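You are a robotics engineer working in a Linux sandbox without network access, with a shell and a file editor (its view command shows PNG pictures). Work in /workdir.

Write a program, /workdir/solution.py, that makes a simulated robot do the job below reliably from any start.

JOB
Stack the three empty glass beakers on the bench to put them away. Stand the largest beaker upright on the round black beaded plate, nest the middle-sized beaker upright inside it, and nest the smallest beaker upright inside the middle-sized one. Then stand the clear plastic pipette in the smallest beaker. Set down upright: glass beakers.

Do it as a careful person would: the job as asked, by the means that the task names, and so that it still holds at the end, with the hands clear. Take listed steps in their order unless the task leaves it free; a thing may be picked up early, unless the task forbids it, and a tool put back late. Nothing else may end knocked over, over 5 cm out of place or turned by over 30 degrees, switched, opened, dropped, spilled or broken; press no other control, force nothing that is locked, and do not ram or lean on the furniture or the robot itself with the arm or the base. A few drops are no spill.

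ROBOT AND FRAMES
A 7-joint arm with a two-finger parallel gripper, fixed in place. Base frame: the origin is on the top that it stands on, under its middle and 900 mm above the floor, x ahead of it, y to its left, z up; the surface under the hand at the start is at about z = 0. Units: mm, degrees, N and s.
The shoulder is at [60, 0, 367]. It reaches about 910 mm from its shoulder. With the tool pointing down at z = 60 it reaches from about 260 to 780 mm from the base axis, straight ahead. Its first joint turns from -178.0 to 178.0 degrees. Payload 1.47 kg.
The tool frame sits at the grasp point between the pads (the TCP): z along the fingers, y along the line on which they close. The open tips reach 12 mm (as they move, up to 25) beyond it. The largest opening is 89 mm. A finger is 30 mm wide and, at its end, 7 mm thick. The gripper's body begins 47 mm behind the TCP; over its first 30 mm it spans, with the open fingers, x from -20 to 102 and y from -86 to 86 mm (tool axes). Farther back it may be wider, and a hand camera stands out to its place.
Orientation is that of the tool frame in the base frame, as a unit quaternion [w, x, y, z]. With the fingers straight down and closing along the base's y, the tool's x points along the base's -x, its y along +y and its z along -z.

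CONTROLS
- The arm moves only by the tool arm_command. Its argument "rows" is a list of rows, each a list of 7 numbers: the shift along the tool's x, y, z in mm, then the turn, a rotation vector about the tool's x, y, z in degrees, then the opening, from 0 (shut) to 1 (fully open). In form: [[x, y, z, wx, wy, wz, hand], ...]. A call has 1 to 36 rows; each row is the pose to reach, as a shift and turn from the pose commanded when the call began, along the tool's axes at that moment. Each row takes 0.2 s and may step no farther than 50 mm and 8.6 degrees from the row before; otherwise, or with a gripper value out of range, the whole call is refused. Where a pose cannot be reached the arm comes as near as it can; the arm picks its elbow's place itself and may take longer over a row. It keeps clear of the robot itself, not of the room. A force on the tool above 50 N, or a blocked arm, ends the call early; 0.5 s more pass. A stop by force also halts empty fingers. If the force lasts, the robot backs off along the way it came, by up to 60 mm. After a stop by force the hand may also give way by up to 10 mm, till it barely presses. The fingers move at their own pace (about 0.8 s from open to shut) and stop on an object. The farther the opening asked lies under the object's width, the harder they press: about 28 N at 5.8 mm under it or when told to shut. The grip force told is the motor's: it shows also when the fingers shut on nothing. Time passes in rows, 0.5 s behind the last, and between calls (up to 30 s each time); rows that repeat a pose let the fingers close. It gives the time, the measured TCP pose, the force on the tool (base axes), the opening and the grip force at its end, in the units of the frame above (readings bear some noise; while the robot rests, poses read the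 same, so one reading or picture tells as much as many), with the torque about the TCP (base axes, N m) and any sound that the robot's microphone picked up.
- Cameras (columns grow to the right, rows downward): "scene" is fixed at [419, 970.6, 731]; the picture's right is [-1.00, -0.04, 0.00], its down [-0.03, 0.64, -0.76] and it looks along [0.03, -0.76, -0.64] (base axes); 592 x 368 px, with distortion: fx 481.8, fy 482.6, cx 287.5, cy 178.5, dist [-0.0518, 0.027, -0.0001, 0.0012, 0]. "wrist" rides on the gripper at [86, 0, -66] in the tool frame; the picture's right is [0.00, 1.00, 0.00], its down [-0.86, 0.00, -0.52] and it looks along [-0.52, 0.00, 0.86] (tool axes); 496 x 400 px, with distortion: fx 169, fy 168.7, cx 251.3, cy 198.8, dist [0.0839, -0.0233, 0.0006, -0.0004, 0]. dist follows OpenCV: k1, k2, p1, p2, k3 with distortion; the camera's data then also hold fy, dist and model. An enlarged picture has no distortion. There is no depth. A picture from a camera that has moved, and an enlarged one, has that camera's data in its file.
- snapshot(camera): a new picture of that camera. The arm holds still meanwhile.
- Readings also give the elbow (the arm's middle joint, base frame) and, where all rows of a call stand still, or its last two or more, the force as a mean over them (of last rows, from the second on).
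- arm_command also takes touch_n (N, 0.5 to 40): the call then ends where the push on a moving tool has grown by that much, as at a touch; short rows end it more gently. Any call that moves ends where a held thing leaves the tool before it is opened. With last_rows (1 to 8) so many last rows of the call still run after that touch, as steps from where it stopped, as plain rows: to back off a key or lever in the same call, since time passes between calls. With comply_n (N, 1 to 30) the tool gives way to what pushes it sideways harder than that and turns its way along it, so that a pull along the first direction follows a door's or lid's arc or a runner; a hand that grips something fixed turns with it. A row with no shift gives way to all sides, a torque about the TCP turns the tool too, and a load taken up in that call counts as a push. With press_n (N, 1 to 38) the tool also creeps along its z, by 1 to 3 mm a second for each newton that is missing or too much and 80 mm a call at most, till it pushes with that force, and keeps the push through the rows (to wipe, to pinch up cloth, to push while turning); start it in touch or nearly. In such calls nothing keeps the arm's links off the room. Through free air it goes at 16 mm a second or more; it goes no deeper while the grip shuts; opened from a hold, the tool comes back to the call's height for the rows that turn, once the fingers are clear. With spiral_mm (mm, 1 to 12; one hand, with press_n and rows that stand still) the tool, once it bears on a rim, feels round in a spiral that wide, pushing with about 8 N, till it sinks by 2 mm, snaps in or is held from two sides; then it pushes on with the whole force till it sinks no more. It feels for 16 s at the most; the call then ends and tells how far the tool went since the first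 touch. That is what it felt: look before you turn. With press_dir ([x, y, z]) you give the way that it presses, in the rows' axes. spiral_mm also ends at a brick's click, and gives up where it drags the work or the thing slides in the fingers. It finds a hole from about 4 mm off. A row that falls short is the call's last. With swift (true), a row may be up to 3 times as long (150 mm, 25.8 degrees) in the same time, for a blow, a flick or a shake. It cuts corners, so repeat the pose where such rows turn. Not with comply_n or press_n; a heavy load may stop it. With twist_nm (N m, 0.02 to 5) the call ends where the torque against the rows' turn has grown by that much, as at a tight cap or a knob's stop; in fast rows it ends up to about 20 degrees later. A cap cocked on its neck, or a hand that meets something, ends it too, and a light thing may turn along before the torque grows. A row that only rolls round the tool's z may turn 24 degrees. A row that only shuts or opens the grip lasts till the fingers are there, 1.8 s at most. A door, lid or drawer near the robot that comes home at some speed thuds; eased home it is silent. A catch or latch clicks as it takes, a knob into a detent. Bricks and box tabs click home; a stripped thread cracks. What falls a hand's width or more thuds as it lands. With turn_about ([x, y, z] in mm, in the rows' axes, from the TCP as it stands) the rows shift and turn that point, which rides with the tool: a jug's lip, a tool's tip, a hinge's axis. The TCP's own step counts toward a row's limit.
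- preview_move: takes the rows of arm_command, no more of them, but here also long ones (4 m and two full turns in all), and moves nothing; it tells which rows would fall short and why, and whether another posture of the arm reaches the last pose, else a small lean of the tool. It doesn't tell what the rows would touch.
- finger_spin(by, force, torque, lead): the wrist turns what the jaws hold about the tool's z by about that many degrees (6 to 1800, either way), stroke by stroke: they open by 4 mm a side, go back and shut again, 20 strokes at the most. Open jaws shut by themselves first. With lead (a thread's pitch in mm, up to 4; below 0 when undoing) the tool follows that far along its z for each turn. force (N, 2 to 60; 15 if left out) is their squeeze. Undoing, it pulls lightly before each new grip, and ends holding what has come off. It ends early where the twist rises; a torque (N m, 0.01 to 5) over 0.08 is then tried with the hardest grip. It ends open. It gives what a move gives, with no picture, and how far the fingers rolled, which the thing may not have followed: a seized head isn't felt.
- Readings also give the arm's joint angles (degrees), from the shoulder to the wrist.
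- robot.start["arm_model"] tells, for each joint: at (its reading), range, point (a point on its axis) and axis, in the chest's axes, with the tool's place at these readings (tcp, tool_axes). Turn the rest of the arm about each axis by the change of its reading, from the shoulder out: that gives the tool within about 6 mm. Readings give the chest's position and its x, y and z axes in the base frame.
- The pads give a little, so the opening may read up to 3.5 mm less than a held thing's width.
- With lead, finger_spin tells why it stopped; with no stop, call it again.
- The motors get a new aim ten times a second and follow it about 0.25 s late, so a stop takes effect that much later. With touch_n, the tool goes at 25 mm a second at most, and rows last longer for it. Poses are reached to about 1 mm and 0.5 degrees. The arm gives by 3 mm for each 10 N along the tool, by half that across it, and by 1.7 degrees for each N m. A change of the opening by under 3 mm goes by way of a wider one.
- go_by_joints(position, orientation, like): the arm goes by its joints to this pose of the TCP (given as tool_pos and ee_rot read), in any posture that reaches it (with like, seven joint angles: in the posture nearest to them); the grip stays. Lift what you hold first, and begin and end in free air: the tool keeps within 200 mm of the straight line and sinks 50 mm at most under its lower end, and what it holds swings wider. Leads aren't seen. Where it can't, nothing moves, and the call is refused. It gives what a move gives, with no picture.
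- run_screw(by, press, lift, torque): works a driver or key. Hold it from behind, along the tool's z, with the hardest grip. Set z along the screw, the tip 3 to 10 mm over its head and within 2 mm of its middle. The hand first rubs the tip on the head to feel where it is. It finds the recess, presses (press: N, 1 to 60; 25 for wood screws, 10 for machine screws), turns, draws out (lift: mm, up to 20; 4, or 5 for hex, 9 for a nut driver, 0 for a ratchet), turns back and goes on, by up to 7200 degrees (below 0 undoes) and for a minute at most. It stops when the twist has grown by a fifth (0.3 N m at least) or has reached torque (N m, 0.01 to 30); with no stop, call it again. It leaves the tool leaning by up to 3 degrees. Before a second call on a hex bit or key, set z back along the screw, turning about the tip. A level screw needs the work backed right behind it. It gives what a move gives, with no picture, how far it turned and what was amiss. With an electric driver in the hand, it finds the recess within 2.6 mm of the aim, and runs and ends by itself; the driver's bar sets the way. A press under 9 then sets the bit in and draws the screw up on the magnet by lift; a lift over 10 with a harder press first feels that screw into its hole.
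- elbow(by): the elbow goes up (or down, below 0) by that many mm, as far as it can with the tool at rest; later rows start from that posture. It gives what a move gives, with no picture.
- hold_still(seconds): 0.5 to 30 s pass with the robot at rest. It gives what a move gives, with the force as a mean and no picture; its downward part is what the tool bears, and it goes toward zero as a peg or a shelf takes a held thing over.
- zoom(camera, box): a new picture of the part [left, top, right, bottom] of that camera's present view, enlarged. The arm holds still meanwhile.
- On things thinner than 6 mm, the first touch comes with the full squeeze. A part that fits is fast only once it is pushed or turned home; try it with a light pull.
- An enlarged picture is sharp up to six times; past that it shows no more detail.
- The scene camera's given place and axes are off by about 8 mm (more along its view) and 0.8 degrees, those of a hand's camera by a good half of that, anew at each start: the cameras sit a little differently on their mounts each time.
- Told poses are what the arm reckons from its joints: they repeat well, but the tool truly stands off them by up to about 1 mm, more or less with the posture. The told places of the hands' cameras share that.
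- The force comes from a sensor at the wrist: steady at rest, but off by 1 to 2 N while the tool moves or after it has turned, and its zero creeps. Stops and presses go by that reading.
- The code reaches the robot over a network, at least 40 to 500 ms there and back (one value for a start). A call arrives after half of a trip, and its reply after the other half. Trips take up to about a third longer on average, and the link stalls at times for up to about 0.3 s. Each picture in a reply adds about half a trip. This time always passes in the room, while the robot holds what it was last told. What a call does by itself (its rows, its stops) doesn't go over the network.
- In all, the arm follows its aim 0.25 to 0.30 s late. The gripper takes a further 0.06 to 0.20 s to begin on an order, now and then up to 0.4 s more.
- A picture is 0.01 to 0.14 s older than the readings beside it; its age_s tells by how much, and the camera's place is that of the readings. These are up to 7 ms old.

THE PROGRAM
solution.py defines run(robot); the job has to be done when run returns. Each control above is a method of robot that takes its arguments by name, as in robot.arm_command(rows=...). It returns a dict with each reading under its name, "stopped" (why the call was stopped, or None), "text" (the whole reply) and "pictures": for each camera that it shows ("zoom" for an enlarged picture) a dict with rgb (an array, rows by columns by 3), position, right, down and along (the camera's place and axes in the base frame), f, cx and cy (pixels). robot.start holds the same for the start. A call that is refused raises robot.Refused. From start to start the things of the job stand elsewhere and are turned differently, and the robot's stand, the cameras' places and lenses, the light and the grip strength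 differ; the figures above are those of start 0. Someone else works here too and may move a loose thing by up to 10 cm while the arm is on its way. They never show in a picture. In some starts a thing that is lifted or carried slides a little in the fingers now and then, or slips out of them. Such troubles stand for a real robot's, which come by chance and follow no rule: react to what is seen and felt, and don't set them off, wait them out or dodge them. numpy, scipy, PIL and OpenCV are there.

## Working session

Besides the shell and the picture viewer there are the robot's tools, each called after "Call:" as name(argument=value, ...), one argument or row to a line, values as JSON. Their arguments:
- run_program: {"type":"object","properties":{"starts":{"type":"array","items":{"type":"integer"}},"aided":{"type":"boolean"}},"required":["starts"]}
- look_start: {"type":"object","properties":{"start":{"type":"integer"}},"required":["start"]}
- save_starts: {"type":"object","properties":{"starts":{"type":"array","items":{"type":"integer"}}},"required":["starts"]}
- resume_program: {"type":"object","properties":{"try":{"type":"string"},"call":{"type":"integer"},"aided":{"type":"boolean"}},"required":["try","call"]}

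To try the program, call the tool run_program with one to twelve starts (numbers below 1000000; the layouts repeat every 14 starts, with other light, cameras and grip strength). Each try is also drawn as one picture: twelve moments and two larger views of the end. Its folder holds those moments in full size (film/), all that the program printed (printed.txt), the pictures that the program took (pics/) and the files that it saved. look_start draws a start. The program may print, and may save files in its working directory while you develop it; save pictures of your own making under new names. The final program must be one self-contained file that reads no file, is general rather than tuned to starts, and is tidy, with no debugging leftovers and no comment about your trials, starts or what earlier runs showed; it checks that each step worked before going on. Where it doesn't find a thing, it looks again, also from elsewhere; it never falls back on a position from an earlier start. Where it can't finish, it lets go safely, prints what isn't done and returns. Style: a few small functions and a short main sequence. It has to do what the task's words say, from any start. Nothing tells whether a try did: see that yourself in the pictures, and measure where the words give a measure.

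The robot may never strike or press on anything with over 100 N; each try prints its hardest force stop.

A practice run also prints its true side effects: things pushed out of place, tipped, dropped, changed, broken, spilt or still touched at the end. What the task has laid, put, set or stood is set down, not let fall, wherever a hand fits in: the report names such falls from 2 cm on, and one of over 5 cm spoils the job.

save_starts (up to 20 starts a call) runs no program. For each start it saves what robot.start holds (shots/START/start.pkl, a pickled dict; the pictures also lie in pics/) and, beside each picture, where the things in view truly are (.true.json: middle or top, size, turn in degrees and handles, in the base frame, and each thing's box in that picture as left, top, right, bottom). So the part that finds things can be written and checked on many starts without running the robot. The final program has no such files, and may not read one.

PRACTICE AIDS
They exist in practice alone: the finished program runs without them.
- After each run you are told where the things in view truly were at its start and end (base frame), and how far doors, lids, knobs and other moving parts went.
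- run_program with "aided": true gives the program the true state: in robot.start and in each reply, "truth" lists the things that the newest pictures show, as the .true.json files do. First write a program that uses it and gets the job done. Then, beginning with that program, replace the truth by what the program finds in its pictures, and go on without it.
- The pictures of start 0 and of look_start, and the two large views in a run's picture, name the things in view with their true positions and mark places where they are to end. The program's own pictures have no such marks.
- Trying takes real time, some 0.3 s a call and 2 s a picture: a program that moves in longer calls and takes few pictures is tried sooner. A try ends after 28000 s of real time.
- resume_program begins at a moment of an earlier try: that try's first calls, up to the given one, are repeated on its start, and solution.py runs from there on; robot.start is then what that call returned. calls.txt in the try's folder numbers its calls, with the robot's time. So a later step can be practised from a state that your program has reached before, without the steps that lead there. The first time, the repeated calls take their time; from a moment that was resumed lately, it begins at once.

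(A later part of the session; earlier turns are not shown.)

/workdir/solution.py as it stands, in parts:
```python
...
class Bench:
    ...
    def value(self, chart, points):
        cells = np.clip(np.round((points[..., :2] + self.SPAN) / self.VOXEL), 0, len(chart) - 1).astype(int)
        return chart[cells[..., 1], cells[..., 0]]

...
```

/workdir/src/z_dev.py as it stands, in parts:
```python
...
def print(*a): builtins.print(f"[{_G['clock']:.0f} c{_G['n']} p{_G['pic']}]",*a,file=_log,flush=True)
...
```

Call:
run_program(
  starts=[112,113,114,115,116,117,118,119,120,121,122,123],
)

```text
start 112: the program ran to its end; ended at 388 s after 276 calls; force stops 0; side effects: none; picture: runs/025_start112/film.png
truly, at the start (base frame, mm): large glass beaker middle [646.0, 519.0, 48.0], turned -124.0 degrees; beaded black coaster middle [321.0, 300.0, 11.0], turned -152.0 degrees; glass beaker middle [664.0, 330.0, 37.0], turned 116.0 degrees; small glass beaker middle [406.0, 405.0, 30.0], turned 113.0 degrees; short plastic pipette middle [277.0, 52.0, 5.0], turned 132.0 degrees
truly, at the end (base frame, mm): large glass beaker middle [322.0, 299.0, 55.0], turned -165.0 degrees; beaded black coaster middle [321.0, 300.0, 11.0], turned -152.0 degrees; glass beaker middle [325.0, 297.0, 48.0], turned 90.0 degrees; small glass beaker middle [325.0, 297.0, 45.0], turned 67.0 degrees; short plastic pipette middle [312.0, 314.0, 88.0], turned -156.0 degrees; magnetic stir bar middle [416.0, 147.0, 4.0], turned -25.0 degrees; stirrer speed dial middle [365.0, -22.0, 57.0], turned to 0.0 degrees (shut 0.0, open 270.0); scale tare button middle [558.0, 128.0, 19.0], slid to -0.0 (shut 0.0, open 2.0); magnetic stirrer middle [438.0, -42.0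, 25.0], turned -135.0 degrees; perfume bottle cap middle [170.0, -141.0, 73.0], turned -130.0 degrees
truly, parts that move: alcohol pump slides from 0 (shut) to 13 (open) mm: -0 at the start, -0 to -0 on the way, -0 at the end; scale tare button slides from 0 (shut) to 2 (open) mm: -0 at the start, -0 to -0 on the way, -0 at the end; stirrer speed dial turns from 0 (shut) to 270 (open) degrees: 0 at the start, 0 to 0 on the way, 0 at the end; atomiser button slides from 0 (shut) to 5 (open) mm: -0 at the start, -0 to -0 on the way, -0 at the end
Setback: the large beaker has been moved.
The beakers are nested on the plate and the pipette stands in the smallest.

start 113: the program ran to its end; ended at 408 s after 285 calls; force stops 0; side effects: none; picture: runs/025_start113/film.png
truly, at the start (base frame, mm): large glass beaker middle [600.0, 528.0, 48.0], turned -66.0 degrees; beaded black coaster middle [400.0, 361.0, 11.0], turned 87.0 degrees; glass beaker middle [773.0, 352.0, 37.0], turned 90.0 degrees; small glass beaker middle [498.0, 450.0, 30.0], turned 145.0 degrees; short plastic pipette middle [348.0, 123.0, 5.0], turned 132.0 degrees
truly, at the end (base frame, mm): large glass beaker middle [399.0, 361.0, 55.0], turned -18.0 degrees; beaded black coaster middle [400.0, 361.0, 11.0], turned 87.0 degrees; glass beaker middle [397.0, 359.0, 48.0], turned -158.0 degrees; small glass beaker middle [397.0, 358.0, 45.0], turned -169.0 degrees; short plastic pipette middle [386.0, 376.0, 88.0], turned -121.0 degrees; magnetic stir bar middle [487.0, 218.0, 4.0], turned -25.0 degrees; stirrer speed dial middle [436.0, 48.0, 57.0], turned to 0.0 degrees (shut 0.0, open 270.0); scale tare button middle [629.0, 199.0, 19.0], slid to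 -0.0 (shut 0.0, open 2.0); magnetic stirrer middle [509.0, 28.0, 25.0], turned -135.0 degrees; perfume bottle cap middle [240.0, -71.0, 73.0], turned -130.0 degrees
truly, parts that move: stirrer speed dial turns from 0 (shut) to 270 (open) degrees: 0 at the start, 0 to 0 on the way, 0 at the end; alcohol pump slides from 0 (shut) to 13 (open) mm: -0 at the start, -0 to -0 on the way, -0 at the end; scale tare button slides from 0 (shut) to 2 (open) mm: -0 at the start, -0 to -0 on the way, -0 at the end; atomiser button slides from 0 (shut) to 5 (open) mm: -0 at the start, -0 to -0 on the way, -0 at the end
The beakers are nested on the plate and the pipette stands in the smallest.

start 114: the program ran to its end; ended at 466 s after 317 calls; force stops 0; side effects: none; picture: runs/025_start114/film.png
truly, at the start (base frame, mm): large glass beaker middle [879.0, 72.0, 48.0], turned 32.0 degrees; beaded black coaster middle [410.0, 55.0, 11.0], turned 26.0 degrees; glass beaker middle [826.0, -194.0, 37.0], turned 80.0 degrees; small glass beaker middle [754.0, -70.0, 30.0], turned -19.0 degrees; short plastic pipette middle [233.0, -110.0, 5.0], turned 87.0 degrees
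truly, at the end (base frame, mm): large glass beaker middle [411.0, 56.0, 55.0], turned 51.0 degrees; beaded black coaster middle [410.0, 55.0, 11.0], turned 26.0 degrees; glass beaker middle [412.0, 56.0, 48.0], turned 133.0 degrees; small glass beaker middle [412.0, 56.0, 45.0], turned 41.0 degrees; short plastic pipette middle [415.0, 77.0, 88.0], turned -148.0 degrees; magnetic stir bar middle [398.0, -141.0, 4.0], turned -70.0 degrees; scale tare button middle [485.0, -254.0, 19.0], slid to -0.0 (shut 0.0, open 2.0); stirrer speed dial middle [242.0, -224.0, 57.0], turned to 0.0 degrees (shut 0.0, open 270.0); magnetic stirrer middle [280.0, -290.0, 25.0], turned 180.0 degrees; scale middle [540.0, -340.0, 9.0], turned 180.0 degrees
truly, parts that move: alcohol pump slides from 0 (shut) to 13 (open) mm: -0 at the start, -0 to -0 on the way, -0 at the end; scale tare button slides from 0 (shut) to 2 (open) mm: -0 at the start, -0 to -0 on the way, -0 at the end; stirrer speed dial turns from 0 (shut) to 270 (open) degrees: 0 at the start, 0 to 0 on the way, 0 at the end; atomiser button slides from 0 (shut) to 5 (open) mm: -0 at the start, -0 to -0 on the way, -0 at the end
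The beakers are nested on the plate and the pipette stands in the smallest.

start 115: the program ran to its end; ended at 456 s after 285 calls; force stops 0; side effects: none; picture: runs/025_start115/film.png
truly, at the start (base frame, mm): large glass beaker middle [743.0, 359.0, 48.0], turned 127.0 degrees; beaded black coaster middle [194.0, 171.0, 11.0], turned -40.0 degrees; glass beaker middle [643.0, 574.0, 37.0], turned 22.0 degrees; small glass beaker middle [497.0, 408.0, 30.0], turned 110.0 degrees; short plastic pipette middle [313.0, 87.0, 5.0], turned 132.0 degrees; stirrer speed dial middle [400.0, 13.0, 57.0], turned to 0.0 degrees (shut 0.0, open 270.0); magnetic stir bar middle [452.0, 183.0, 4.0], turned -25.0 degrees; scale tare button middle [593.0, 164.0, 19.0], slid to -0.0 (shut 0.0, open 2.0); magnetic stirrer middle [474.0, -7.0, 25.0], turned -135.0 degrees; scale middle [693.0, 142.0, 9.0], turned -135.0 degrees; dropper cap middle [410.0, -184.0, 85.0], turned -135.0 degrees; unlabelled perfume bottle middle [325.0, -113.0, 36.0], turned -140.0 degrees
truly, at the end (base frame, mm): large glass beaker middle [193.0, 172.0, 55.0], turned -75.0 degrees; beaded black coaster middle [194.0, 171.0, 11.0], turned -40.0 degrees; glass beaker middle [193.0, 170.0, 48.0], turned 171.0 degrees; small glass beaker middle [193.0, 169.0, 45.0], turned 23.0 degrees; short plastic pipette middle [179.0, 185.0, 88.0], turned -136.0 degrees; stirrer speed dial middle [400.0, 13.0, 57.0], turned to 0.0 degrees (shut 0.0, open 270.0); perfume bottle cap middle [205.0, -106.0, 73.0], turned -130.0 degrees; magnetic stir bar middle [452.0, 183.0, 4.0], turned -25.0 degrees; unlabelled perfume bottle middle [205.0, -106.0, 36.0], turned -130.0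 degrees; unlabelled perfume bottle middle [325.0, -113.0, 36.0], turned -140.0 degrees; magnetic stirrer middle [474.0, -7.0, 25.0], turned -135.0 degrees; atomiser button middle [134.0, -177.0, 108.0], slid to -0.0 (shut 0.0, open 5.0); dropper cap middle [410.0, -184.0, 85.0], turned -135.0 degrees; perfume atomiser middle [134.0, -177.0, 49.0], turned -135.0 degrees; dropper bottle middle [410.0, -184.0, 64.0], turned -135.0 degrees; dropper cap middle [350.0, -244.0, 85.0], turned -128.0 degrees
truly, parts that move: stirrer speed dial turns from 0 (shut) to 270 (open) degrees: 0 at the start, 0 to 0 on the way, 0 at the end; scale tare button slides from 0 (shut) to 2 (open) mm: -0 at the start, -0 to -0 on the way, -0 at the end; alcohol pump slides from 0 (shut) to 13 (open) mm: -0 at the start, -0 to -0 on the way, -0 at the end; atomiser button slides from 0 (shut) to 5 (open) mm: -0 at the start, -0 to -0 on the way, -0 at the end
The beakers are nested on the plate and the pipette stands in the smallest.

start 116: the program ran to its end; ended at 362 s after 254 calls; force stops 0; side effects: none; picture: runs/025_start116/film.png
truly, at the start (base frame, mm): large glass beaker middle [510.0, 346.0, 48.0], turned -38.0 degrees; beaded black coaster middle [330.0, 245.0, 11.0], turned 39.0 degrees; glass beaker middle [584.0, 272.0, 37.0], turned -63.0 degrees; small glass beaker middle [496.0, 176.0, 30.0], turned -174.0 degrees; short plastic pipette middle [277.0, 52.0, 5.0], turned 132.0 degrees; stirrer speed dial middle [365.0, -22.0, 57.0], turned to 0.0 degrees (shut 0.0, open 270.0); magnetic stir bar middle [416.0, 147.0, 4.0], turned -25.0 degrees; magnetic stirrer middle [438.0, -42.0, 25.0], turned -135.0 degrees; scale tare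 button middle [558.0, 128.0, 19.0], slid to -0.0 (shut 0.0, open 2.0); dropper cap middle [375.0, -219.0, 85.0], turned -135.0 degrees
truly, at the end (base frame, mm): large glass beaker middle [331.0, 247.0, 55.0], turned 12.0 degrees; beaded black coaster middle [330.0, 246.0, 11.0], turned 39.0 degrees; glass beaker middle [329.0, 248.0, 48.0], turned -93.0 degrees; small glass beaker middle [329.0, 248.0, 46.0], turned 162.0 degrees; short plastic pipette middle [316.0, 263.0, 90.0], turned 163.0 degrees; magnetic stir bar middle [416.0, 147.0, 4.0], turned -25.0 degrees; stirrer speed dial middle [365.0, -22.0, 57.0], turned to 0.0 degrees (shut 0.0, open 270.0); scale tare button middle [558.0, 128.0, 19.0], slid to -0.0 (shut 0.0, open 2.0); magnetic stirrer middle [438.0, -42.0, 25.0], turned -135.0 degrees; scale middle [658.0, 106.0, 9.0], turned -135.0 degrees; alcohol pump middle [826.0, 278.0, 199.0], slid to -0.0 (shut 0.0, open 13.0)
truly, parts that move: stirrer speed dial turns from 0 (shut) to 270 (open) degrees: 0 at the start, 0 to 0 on the way, 0 at the end; scale tare button slides from 0 (shut) to 2 (open) mm: -0 at the start, -0 to -0 on the way, -0 at the end; alcohol pump slides from 0 (shut) to 13 (open) mm: -0 at the start, -0 to -0 on the way, -0 at the end
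The beakers are nested on the plate and the pipette stands in the smallest.

start 117: the program ran to its end; ended at 432 s after 307 calls; force stops 0; side effects: none; picture: runs/025_start117/film.png
truly, at the start (base frame, mm): large glass beaker middle [588.0, 563.0, 48.0], turned 103.0 degrees; beaded black coaster middle [406.0, 383.0, 11.0], turned -54.0 degrees; glass beaker middle [687.0, 372.0, 37.0], turned -33.0 degrees; small glass beaker middle [476.0, 542.0, 30.0], turned -165.0 degrees; short plastic pipette middle [313.0, 87.0, 5.0], turned 132.0 degrees
truly, at the end (base frame, mm): large glass beaker middle [408.0, 383.0, 55.0], turned 91.0 degrees; beaded black coaster middle [406.0, 383.0, 11.0], turned -54.0 degrees; glass beaker middle [407.0, 382.0, 48.0], turned -15.0 degrees; small glass beaker middle [407.0, 382.0, 45.0], turned -124.0 degrees; short plastic pipette middle [395.0, 400.0, 88.0], turned -128.0 degrees; magnetic stir bar middle [452.0, 183.0, 4.0], turned -25.0 degrees; stirrer speed dial middle [400.0, 13.0, 57.0], turned to 0.0 degrees (shut 0.0, open 270.0); scale tare button middle [593.0, 164.0, 19.0], slid to -0.0 (shut 0.0, open 2.0); magnetic stirrer middle [474.0, -7.0, 25.0], turned -135.0 degrees
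truly, parts that move: stirrer speed dial turns from 0 (shut) to 270 (open) degrees: 0 at the start, 0 to 0 on the way, 0 at the end; alcohol pump slides from 0 (shut) to 13 (open) mm: -0 at the start, -0 to -0 on the way, -0 at the end; scale tare button slides from 0 (shut) to 2 (open) mm: -0 at the start, -0 to -0 on the way, -0 at the end; atomiser button slides from 0 (shut) to 5 (open) mm: -0 at the start, -0 to -0 on the way, -0 at the end
Setback: the large beaker has been moved.
The beakers are nested on the plate and the pipette stands in the smallest.

start 118: the program ran to its end; ended at 491 s after 254 calls; force stops 0; side effects: none; picture: runs/025_start118/film.png
truly, at the start (base frame, mm): large glass beaker middle [558.0, 651.0, 48.0], turned 31.0 degrees; beaded black coaster middle [294.0, 341.0, 11.0], turned -86.0 degrees; glass beaker middle [426.0, 159.0, 37.0], turned 111.0 degrees; small glass beaker middle [390.0, 477.0, 30.0], turned -80.0 degrees; short plastic pipette middle [242.0, 17.0, 5.0], turned 132.0 degrees; magnetic stir bar middle [381.0, 112.0, 4.0], turned -25.0 degrees; stirrer speed dial middle [330.0, -58.0, 57.0], turned to 0.0 degrees (shut 0.0, open 270.0); scale tare button middle [523.0, 93.0, 19.0], slid to -0.0 (shut 0.0, open 2.0); magnetic stirrer middle [403.0, -78.0, 25.0], turned -135.0 degrees
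truly, at the end (base frame, mm): large glass beaker middle [293.0, 342.0, 55.0], turned 80.0 degrees; beaded black coaster middle [294.0, 341.0, 11.0], turned -86.0 degrees; glass beaker middle [291.0, 341.0, 48.0], turned 97.0 degrees; small glass beaker middle [291.0, 341.0, 46.0], turned -125.0 degrees; short plastic pipette middle [272.0, 335.0, 89.0], turned -103.0 degrees; magnetic stir bar middle [381.0, 112.0, 4.0], turned -25.0 degrees; stirrer speed dial middle [330.0, -58.0, 57.0], turned to 0.0 degrees (shut 0.0, open 270.0); scale tare button middle [523.0, 93.0, 19.0], slid to -0.0 (shut 0.0, open 2.0)
truly, parts that move: stirrer speed dial turns from 0 (shut) to 270 (open) degrees: 0 at the start, 0 to 0 on the way, 0 at the end; scale tare button slides from 0 (shut) to 2 (open) mm: -0 at the start, -0 to -0 on the way, -0 at the end; alcohol pump slides from 0 (shut) to 13 (open) mm: -0 at the start, -0 to -0 on the way, -0 at the end
The beakers are nested on the plate and the pipette stands in the smallest.

start 119: the program ran to its end; ended at 417 s after 286 calls; force stops 0; side effects: none; picture: runs/025_start119/film.png
truly, at the start (base frame, mm): large glass beaker middle [808.0, -257.0, 48.0], turned -34.0 degrees; beaded black coaster middle [426.0, -9.0, 11.0], turned -56.0 degrees; glass beaker middle [529.0, -188.0, 37.0], turned 17.0 degrees; small glass beaker middle [883.0, -68.0, 30.0], turned -159.0 degrees; short plastic pipette middle [283.0, -160.0, 5.0], turned 87.0 degrees
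truly, at the end (base frame, mm): large glass beaker middle [428.0, -10.0, 55.0], turned 28.0 degrees; beaded black coaster middle [426.0, -9.0, 11.0], turned -56.0 degrees; glass beaker middle [427.0, -10.0, 48.0], turned -6.0 degrees; small glass beaker middle [427.0, -10.0, 45.0], turned -156.0 degrees; short plastic pipette middle [424.0, 10.0, 88.0], turned 73.0 degrees; magnetic stir bar middle [448.0, -191.0, 4.0], turned -70.0 degrees; stirrer speed dial middle [292.0, -274.0, 57.0], turned to 0.0 degrees (shut 0.0, open 270.0); scale tare button middle [535.0, -304.0, 19.0], slid to -0.0 (shut 0.0, open 2.0); magnetic stirrer middle [330.0, -340.0, 25.0], turned 180.0 degrees; scale middle [590.0, -390.0, 9.0], turned 180.0 degrees
truly, parts that move: stirrer speed dial turns from 0 (shut) to 270 (open) degrees: 0 at the start, 0 to 0 on the way, 0 at the end; alcohol pump slides from 0 (shut) to 13 (open) mm: -0 at the start, -0 to -0 on the way, -0 at the end; scale tare button slides from 0 (shut) to 2 (open) mm: -0 at the start, -0 to -0 on the way, -0 at the end
The beakers are nested on the plate and the pipette stands in the smallest.

start 120: the program ran to its end; ended at 452 s after 287 calls; force stops 0; side effects: none; picture: runs/025_start120/film.png
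truly, at the start (base frame, mm): large glass beaker middle [690.0, 38.0, 48.0], turned -144.0 degrees; beaded black coaster middle [272.0, -49.0, 11.0], turned -89.0 degrees; glass beaker middle [827.0, -220.0, 37.0], turned -146.0 degrees; small glass beaker middle [536.0, 50.0, 30.0], turned 93.0 degrees; short plastic pipette middle [183.0, -160.0, 5.0], turned 87.0 degrees; stirrer speed dial middle [192.0, -274.0, 57.0], turned to 0.0 degrees (shut 0.0, open 270.0); magnetic stirrer middle [230.0, -340.0, 25.0], turned 180.0 degrees; magnetic stir bar middle [348.0, -191.0, 4.0], turned -70.0 degrees; scale tare button middle [435.0, -304.0, 19.0], slid to -0.0 (shut 0.0, open 2.0); dropper cap middle [60.0, -420.0, 85.0], turned 180.0 degrees; unlabelled perfume bottle middle [50.0, -310.0, 36.0], turned 175.0 degrees; dropper bottle middle [60.0, -420.0, 64.0], turned 180.0 degrees; scale middle [490.0, -390.0, 9.0], turned 180.0 degrees; perfume bottle cap middle [-30.0, -220.0, 73.0], turned -175.0 degrees; magnetic stirrer cord middle [313.0, -547.0, 15.0]
truly, at the end (base frame, mm): large glass beaker middle [271.0, -51.0, 55.0], turned -112.0 degrees; beaded black coaster middle [272.0, -49.0, 11.0], turned -89.0 degrees; glass beaker middle [268.0, -52.0, 48.0], turned 161.0 degrees; small glass beaker middle [268.0, -51.0, 45.0], turned 121.0 degrees; short plastic pipette middle [276.0, -31.0, 88.0], turned 95.0 degrees; stirrer speed dial middle [192.0, -274.0, 57.0], turned to 0.0 degrees (shut 0.0, open 270.0); magnetic stir bar middle [348.0, -191.0, 4.0], turned -70.0 degrees; magnetic stirrer middle [230.0, -340.0, 25.0], turned 180.0 degrees; scale tare button middle [435.0, -304.0, 19.0], slid to -0.0 (shut 0.0, open 2.0); perfume bottle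 cap middle [-30.0, -220.0, 73.0], turned -175.0 degrees; unlabelled perfume bottle middle [50.0, -310.0, 36.0], turned 175.0 degrees; dropper cap middle [60.0, -420.0, 85.0], turned 180.0 degrees; unlabelled perfume bottle middle [-30.0, -220.0, 36.0], turned -175.0 degrees; dropper bottle middle [60.0, -420.0, 64.0], turned 180.0 degrees; dropper cap middle [-25.0, -420.0, 85.0], turned -173.0 degrees; atomiser button middle [-130.0, -220.0, 108.0], slid to -0.0 (shut 0.0, open 5.0)
truly, parts that move: stirrer speed dial turns from 0 (shut) to 270 (open) degrees: 0 at the start, 0 to 0 on the way, 0 at the end; scale tare button slides from 0 (shut) to 2 (open) mm: -0 at the start, -0 to -0 on the way, -0 at the end; alcohol pump slides from 0 (shut) to 13 (open) mm: -0 at the start, -0 to -0 on the way, -0 at the end; atomiser button slides from 0 (shut) to 5 (open) mm: -0 at the start, -0 to -0 on the way, -0 at the end
The beakers are nested on the plate and the pipette stands in the smallest.

start 121: the program ran to its end; ended at 438 s after 307 calls; force stops 0; side effects: none; picture: runs/025_start121/film.png
truly, at the start (base frame, mm): large glass beaker middle [513.0, -631.0, 48.0], turned 178.0 degrees; beaded black coaster middle [231.0, -242.0, 11.0], turned -96.0 degrees; glass beaker middle [156.0, -728.0, 37.0], turned -153.0 degrees; small glass beaker middle [298.0, -504.0, 30.0], turned 179.0 degrees; short plastic pipette middle [17.0, -242.0, 5.0], turned 42.0 degrees; stirrer speed dial middle [-58.0, -330.0, 57.0], turned to 0.0 degrees (shut 0.0, open 270.0); magnetic stirrer middle [-78.0, -403.0, 25.0], turned 135.0 degrees; dropper cap middle [-254.0, -339.0, 85.0], turned 135.0 degrees; scale tare button middle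 [93.0, -523.0, 19.0], slid to -0.0 (shut 0.0, open 2.0); magnetic stir bar middle [112.0, -381.0, 4.0], turned -115.0 degrees; scale middle [71.0, -622.0, 9.0], turned 135.0 degrees; magnetic stirrer plug middle [-204.0, -699.0, 110.0], turned 135.0 degrees; dropper bottle middle [-254.0, -339.0, 64.0], turned 135.0 degrees; magnetic stirrer cord middle [-165.0, -608.0, 15.0]; unlabelled perfume bottle middle [-184.0, -255.0, 36.0], turned 130.0 degrees; dropper cap middle [-315.0, -279.0, 85.0], turned 142.0 degrees
truly, at the end (base frame, mm): large glass beaker middle [229.0, -243.0, 55.0], turned 129.0 degrees; beaded black coaster middle [231.0, -243.0, 11.0], turned -96.0 degrees; glass beaker middle [228.0, -242.0, 48.0], turned -35.0 degrees; small glass beaker middle [228.0, -242.0, 45.0], turned -126.0 degrees; short plastic pipette middle [246.0, -231.0, 88.0], turned 86.0 degrees; magnetic stir bar middle [112.0, -381.0, 4.0], turned -115.0 degrees; stirrer speed dial middle [-58.0, -330.0, 57.0], turned to 0.0 degrees (shut 0.0, open 270.0); scale tare button middle [93.0, -523.0, 19.0], slid to -0.0 (shut 0.0, open 2.0); magnetic stirrer middle [-78.0, -403.0, 25.0], turned 135.0 degrees; scale middle [71.0, -622.0, 9.0], turned 135.0 degrees; perfume bottle cap middle [-177.0, -134.0, 73.0], turned 140.0 degrees; unlabelled perfume bottle middle [-184.0, -255.0, 36.0], turned 130.0 degrees
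truly, parts that move: stirrer speed dial turns from 0 (shut) to 270 (open) degrees: 0 at the start, 0 to 0 on the way, 0 at the end; scale tare button slides from 0 (shut) to 2 (open) mm: -0 at the start, -0 to -0 on the way, -0 at the end; alcohol pump slides from 0 (shut) to 13 (open) mm: -0 at the start, -0 to -0 on the way, -0 at the end
Setback: the large beaker has been moved.
The beakers are nested on the plate and the pipette stands in the smallest.

start 122: the program ran to its end; ended at 396 s after 256 calls; force stops 0; side effects: none; picture: runs/025_start122/film.png
truly, at the start (base frame, mm): large glass beaker middle [798.0, -263.0, 48.0], turned 16.0 degrees; beaded black coaster middle [357.0, 50.0, 11.0], turned 177.0 degrees; glass beaker middle [504.0, -213.0, 37.0], turned 173.0 degrees; small glass beaker middle [499.0, 92.0, 30.0], turned 88.0 degrees; short plastic pipette middle [183.0, -160.0, 5.0], turned 87.0 degrees; stirrer speed dial middle [192.0, -274.0, 57.0], turned to 0.0 degrees (shut 0.0, open 270.0); dropper cap middle [60.0, -420.0, 85.0], turned 180.0 degrees; magnetic stirrer middle [230.0, -340.0, 25.0], turned 180.0 degrees; dropper cap middle [-25.0, -420.0, 85.0], turned -173.0 degrees; dropper bottle middle [60.0, -420.0, 64.0], turned 180.0 degrees; unlabelled perfume bottle middle [50.0, -310.0, 36.0], turned 175.0 degrees; perfume bottle cap middle [-30.0, -220.0, 73.0], turned -175.0 degrees; magnetic stir bar middle [348.0, -191.0, 4.0], turned -70.0 degrees; scale tare button middle [435.0, -304.0, 19.0], slid to -0.0 (shut 0.0, open 2.0); dropper bottle middle [-25.0, -420.0, 64.0], turned -173.0 degrees
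truly, at the end (base frame, mm): large glass beaker middle [358.0, 49.0, 55.0], turned 130.0 degrees; beaded black coaster middle [357.0, 50.0, 11.0], turned 177.0 degrees; glass beaker middle [356.0, 49.0, 48.0], turned -83.0 degrees; small glass beaker middle [356.0, 49.0, 45.0], turned 155.0 degrees; short plastic pipette middle [344.0, 66.0, 88.0], turned -174.0 degrees; magnetic stir bar middle [348.0, -191.0, 4.0], turned -70.0 degrees; stirrer speed dial middle [192.0, -274.0, 57.0], turned to 0.0 degrees (shut 0.0, open 270.0); scale tare button middle [435.0, -304.0, 19.0], slid to -0.0 (shut 0.0, open 2.0); magnetic stirrer middle [230.0, -340.0, 25.0], turned 180.0 degrees
truly, parts that move: stirrer speed dial turns from 0 (shut) to 270 (open) degrees: 0 at the start, 0 to 0 on the way, 0 at the end; scale tare button slides from 0 (shut) to 2 (open) mm: -0 at the start, -0 to -0 on the way, -0 at the end; alcohol pump slides from 0 (shut) to 13 (open) mm: -0 at the start, -0 to -0 on the way, -0 at the end; atomiser button slides from 0 (shut) to 5 (open) mm: -0 at the start, -0 to -0 on the way, -0 at the end
The beakers are nested on the plate and the pipette stands in the smallest.

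start 123: the program ran to its end; ended at 440 s after 287 calls; force stops 0; side effects: none; picture: runs/025_start123/film.png
truly, at the start (base frame, mm): large glass beaker middle [773.0, -14.0, 48.0], turned 160.0 degrees; beaded black coaster middle [432.0, -75.0, 11.0], turned 83.0 degrees; glass beaker middle [818.0, -273.0, 37.0], turned -43.0 degrees; small glass beaker middle [574.0, 60.0, 30.0], turned -16.0 degrees; short plastic pipette middle [183.0, -160.0, 5.0], turned 87.0 degrees
truly, at the end (base frame, mm): large glass beaker middle [433.0, -75.0, 55.0], turned -166.0 degrees; beaded black coaster middle [432.0, -75.0, 11.0], turned 83.0 degrees; glass beaker middle [434.0, -76.0, 48.0], turned -109.0 degrees; small glass beaker middle [434.0, -76.0, 45.0], turned -81.0 degrees; short plastic pipette middle [439.0, -55.0, 88.0], turned 98.0 degrees; magnetic stir bar middle [348.0, -191.0, 4.0], turned -70.0 degrees; scale tare button middle [435.0, -304.0, 19.0], slid to -0.0 (shut 0.0, open 2.0); stirrer speed dial middle [192.0, -274.0, 57.0], turned to 0.0 degrees (shut 0.0, open 270.0); scale middle [490.0, -390.0, 9.0], turned 180.0 degrees; magnetic stirrer middle [230.0, -340.0, 25.0], turned 180.0 degrees; alcohol pump middle [730.0, -388.0, 199.0], slid to -0.0 (shut 0.0, open 13.0); stirring rod middle [750.0, -165.0, 3.0], turned 0.0 degrees
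truly, parts that move: alcohol pump slides from 0 (shut) to 13 (open) mm: -0 at the start, -0 to -0 on the way, -0 at the end; scale tare button slides from 0 (shut) to 2 (open) mm: -0 at the start, -0 to -0 on the way, -0 at the end; stirrer speed dial turns from 0 (shut) to 270 (open) degrees: 0 at the start, 0 to 0 on the way, 0 at the end; atomiser button slides from 0 (shut) to 5 (open) mm: -0 at the start, -0 to -0 on the way, -0 at the end
The beakers are nested on the plate and the pipette stands in the smallest.
```

```bash
cd /workdir && md5sum solution.py runs/024_start100/solution.py runs/025_start123/solution.py && python3 -m pyflakes solution.py; for d in runs/025_start*; do echo "$d: $(tr '\n' '|' < $d/printed.txt)"; done; echo; cat runs/024_start*/printed.txt runs/025_start*/printed.txt | sort | uniq -c; cut -d' ' -f4- runs/02[45]_start*/calls.txt | sort | uniq -c | sort -rn | head -20
```

```text
23d79b2bfb80367f6760d4d272808b61  solution.py
23d79b2bfb80367f6760d4d272808b61  runs/024_start100/solution.py
23d79b2bfb80367f6760d4d272808b61  runs/025_start123/solution.py
runs/025_start112: Setback: the large beaker has been moved.|The beakers are nested on the plate and the pipette stands in the smallest.|
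runs/025_start113: The beakers are nested on the plate and the pipette stands in the smallest.|
runs/025_start114: The beakers are nested on the plate and the pipette stands in the smallest.|
runs/025_start115: The beakers are nested on the plate and the pipette stands in the smallest.|
runs/025_start116: The beakers are nested on the plate and the pipette stands in the smallest.|
runs/025_start117: Setback: the large beaker has been moved.|The beakers are nested on the plate and the pipette stands in the smallest.|
runs/025_start118: The beakers are nested on the plate and the pipette stands in the smallest.|
runs/025_start119: The beakers are nested on the plate and the pipette stands in the smallest.|
runs/025_start120: The beakers are nested on the plate and the pipette stands in the smallest.|
runs/025_start121: Setback: the large beaker has been moved.|The beakers are nested on the plate and the pipette stands in the smallest.|
runs/025_start122: The beakers are nested on the plate and the pipette stands in the smallest.|
runs/025_start123: The beakers are nested on the plate and the pipette stands in the smallest.|

      4 Setback: the large beaker has been moved.
      2 Setback: the middle-sized beaker has been moved.
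     24 The beakers are nested on the plate and the pipette stands in the smallest.
   2513 arm_command
   2052 zoom
   1404 hold_still
    851 go_by_joints
python3.13: No module named pyflakes
```

View /workdir/runs/025_start121/film.png

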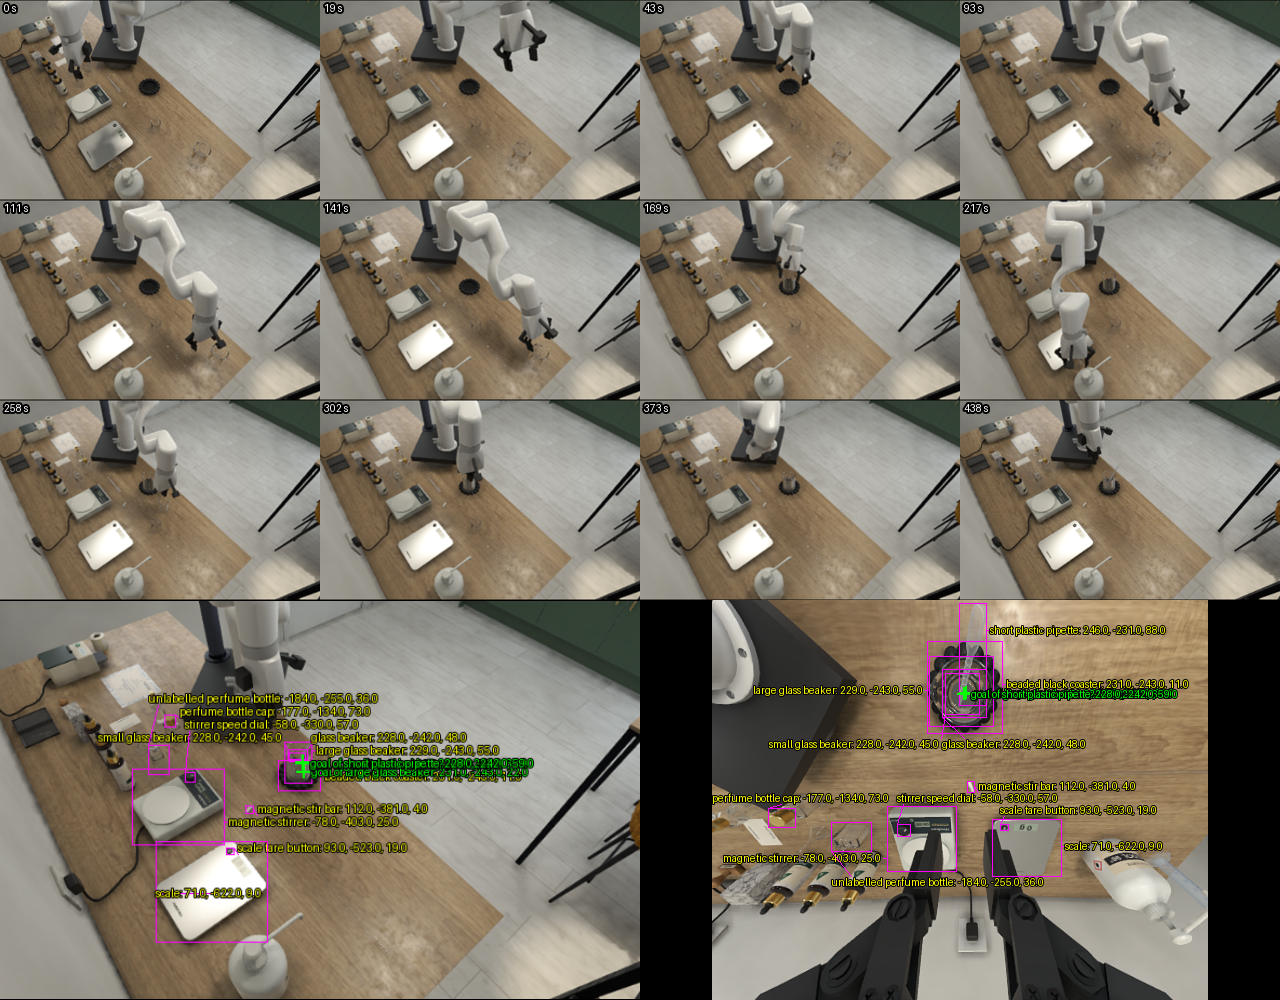

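```bash
cd /workdir && python3 - <<'E'
import ast, builtins, dis, types
src = open('solution.py').read()
code = compile(src, 'solution.py', 'exec')
ns = {}; exec(code, ns)
def walk(c):
    yield c
    for k in c.co_consts:
        if isinstance(k, types.CodeType): yield from walk(k)
glob = {i.argval for c in walk(code) for i in dis.get_instructions(c) if i.opname == 'LOAD_GLOBAL'}
print('undefined globals:', sorted(g for g in glob if g not in ns and not hasattr(builtins, g)))
tree = ast.parse(src)
names = {n.id for n in ast.walk(tree) if isinstance(n, ast.Name) and isinstance(n.ctx, ast.Load)}
attrs = {n.attr for n in ast.walk(tree) if isinstance(n, ast.Attribute) and isinstance(n.ctx, ast.Load)}
print('unused top-level:', sorted(k for k in ns if not k.startswith('__') and k not in names))
defs = {n.name for n in ast.walk(tree) if isinstance(n, ast.FunctionDef)}
print('unused functions:', sorted(d for d in defs if d not in names | attrs and not d.startswith('__')))
stored = {n.attr for n in ast.walk(tree) if isinstance(n, ast.Attribute) and isinstance(n.ctx, ast.Store)}
own = {n.attr for n in ast.walk(tree) if isinstance(n, ast.Attribute) and isinstance(n.value, ast.Name) and n.value.id in ('self', 'arm', 'bench', 'thing', 'view', 'base', 'beaker', 'pipette')}
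cls = {a for v in ns.values() if isinstance(v, type) and v.__module__ == 'builtins' or isinstance(v, type) for a in [*dir(v), *getattr(v, '__annotations__', {})]}
print('unknown attributes:', sorted(own - stored - cls))
E
md5sum solution.py
```

```text
undefined globals: []
unused top-level: ['run']
unused functions: ['run']
unknown attributes: []
23d79b2bfb80367f6760d4d272808b61  solution.py
```

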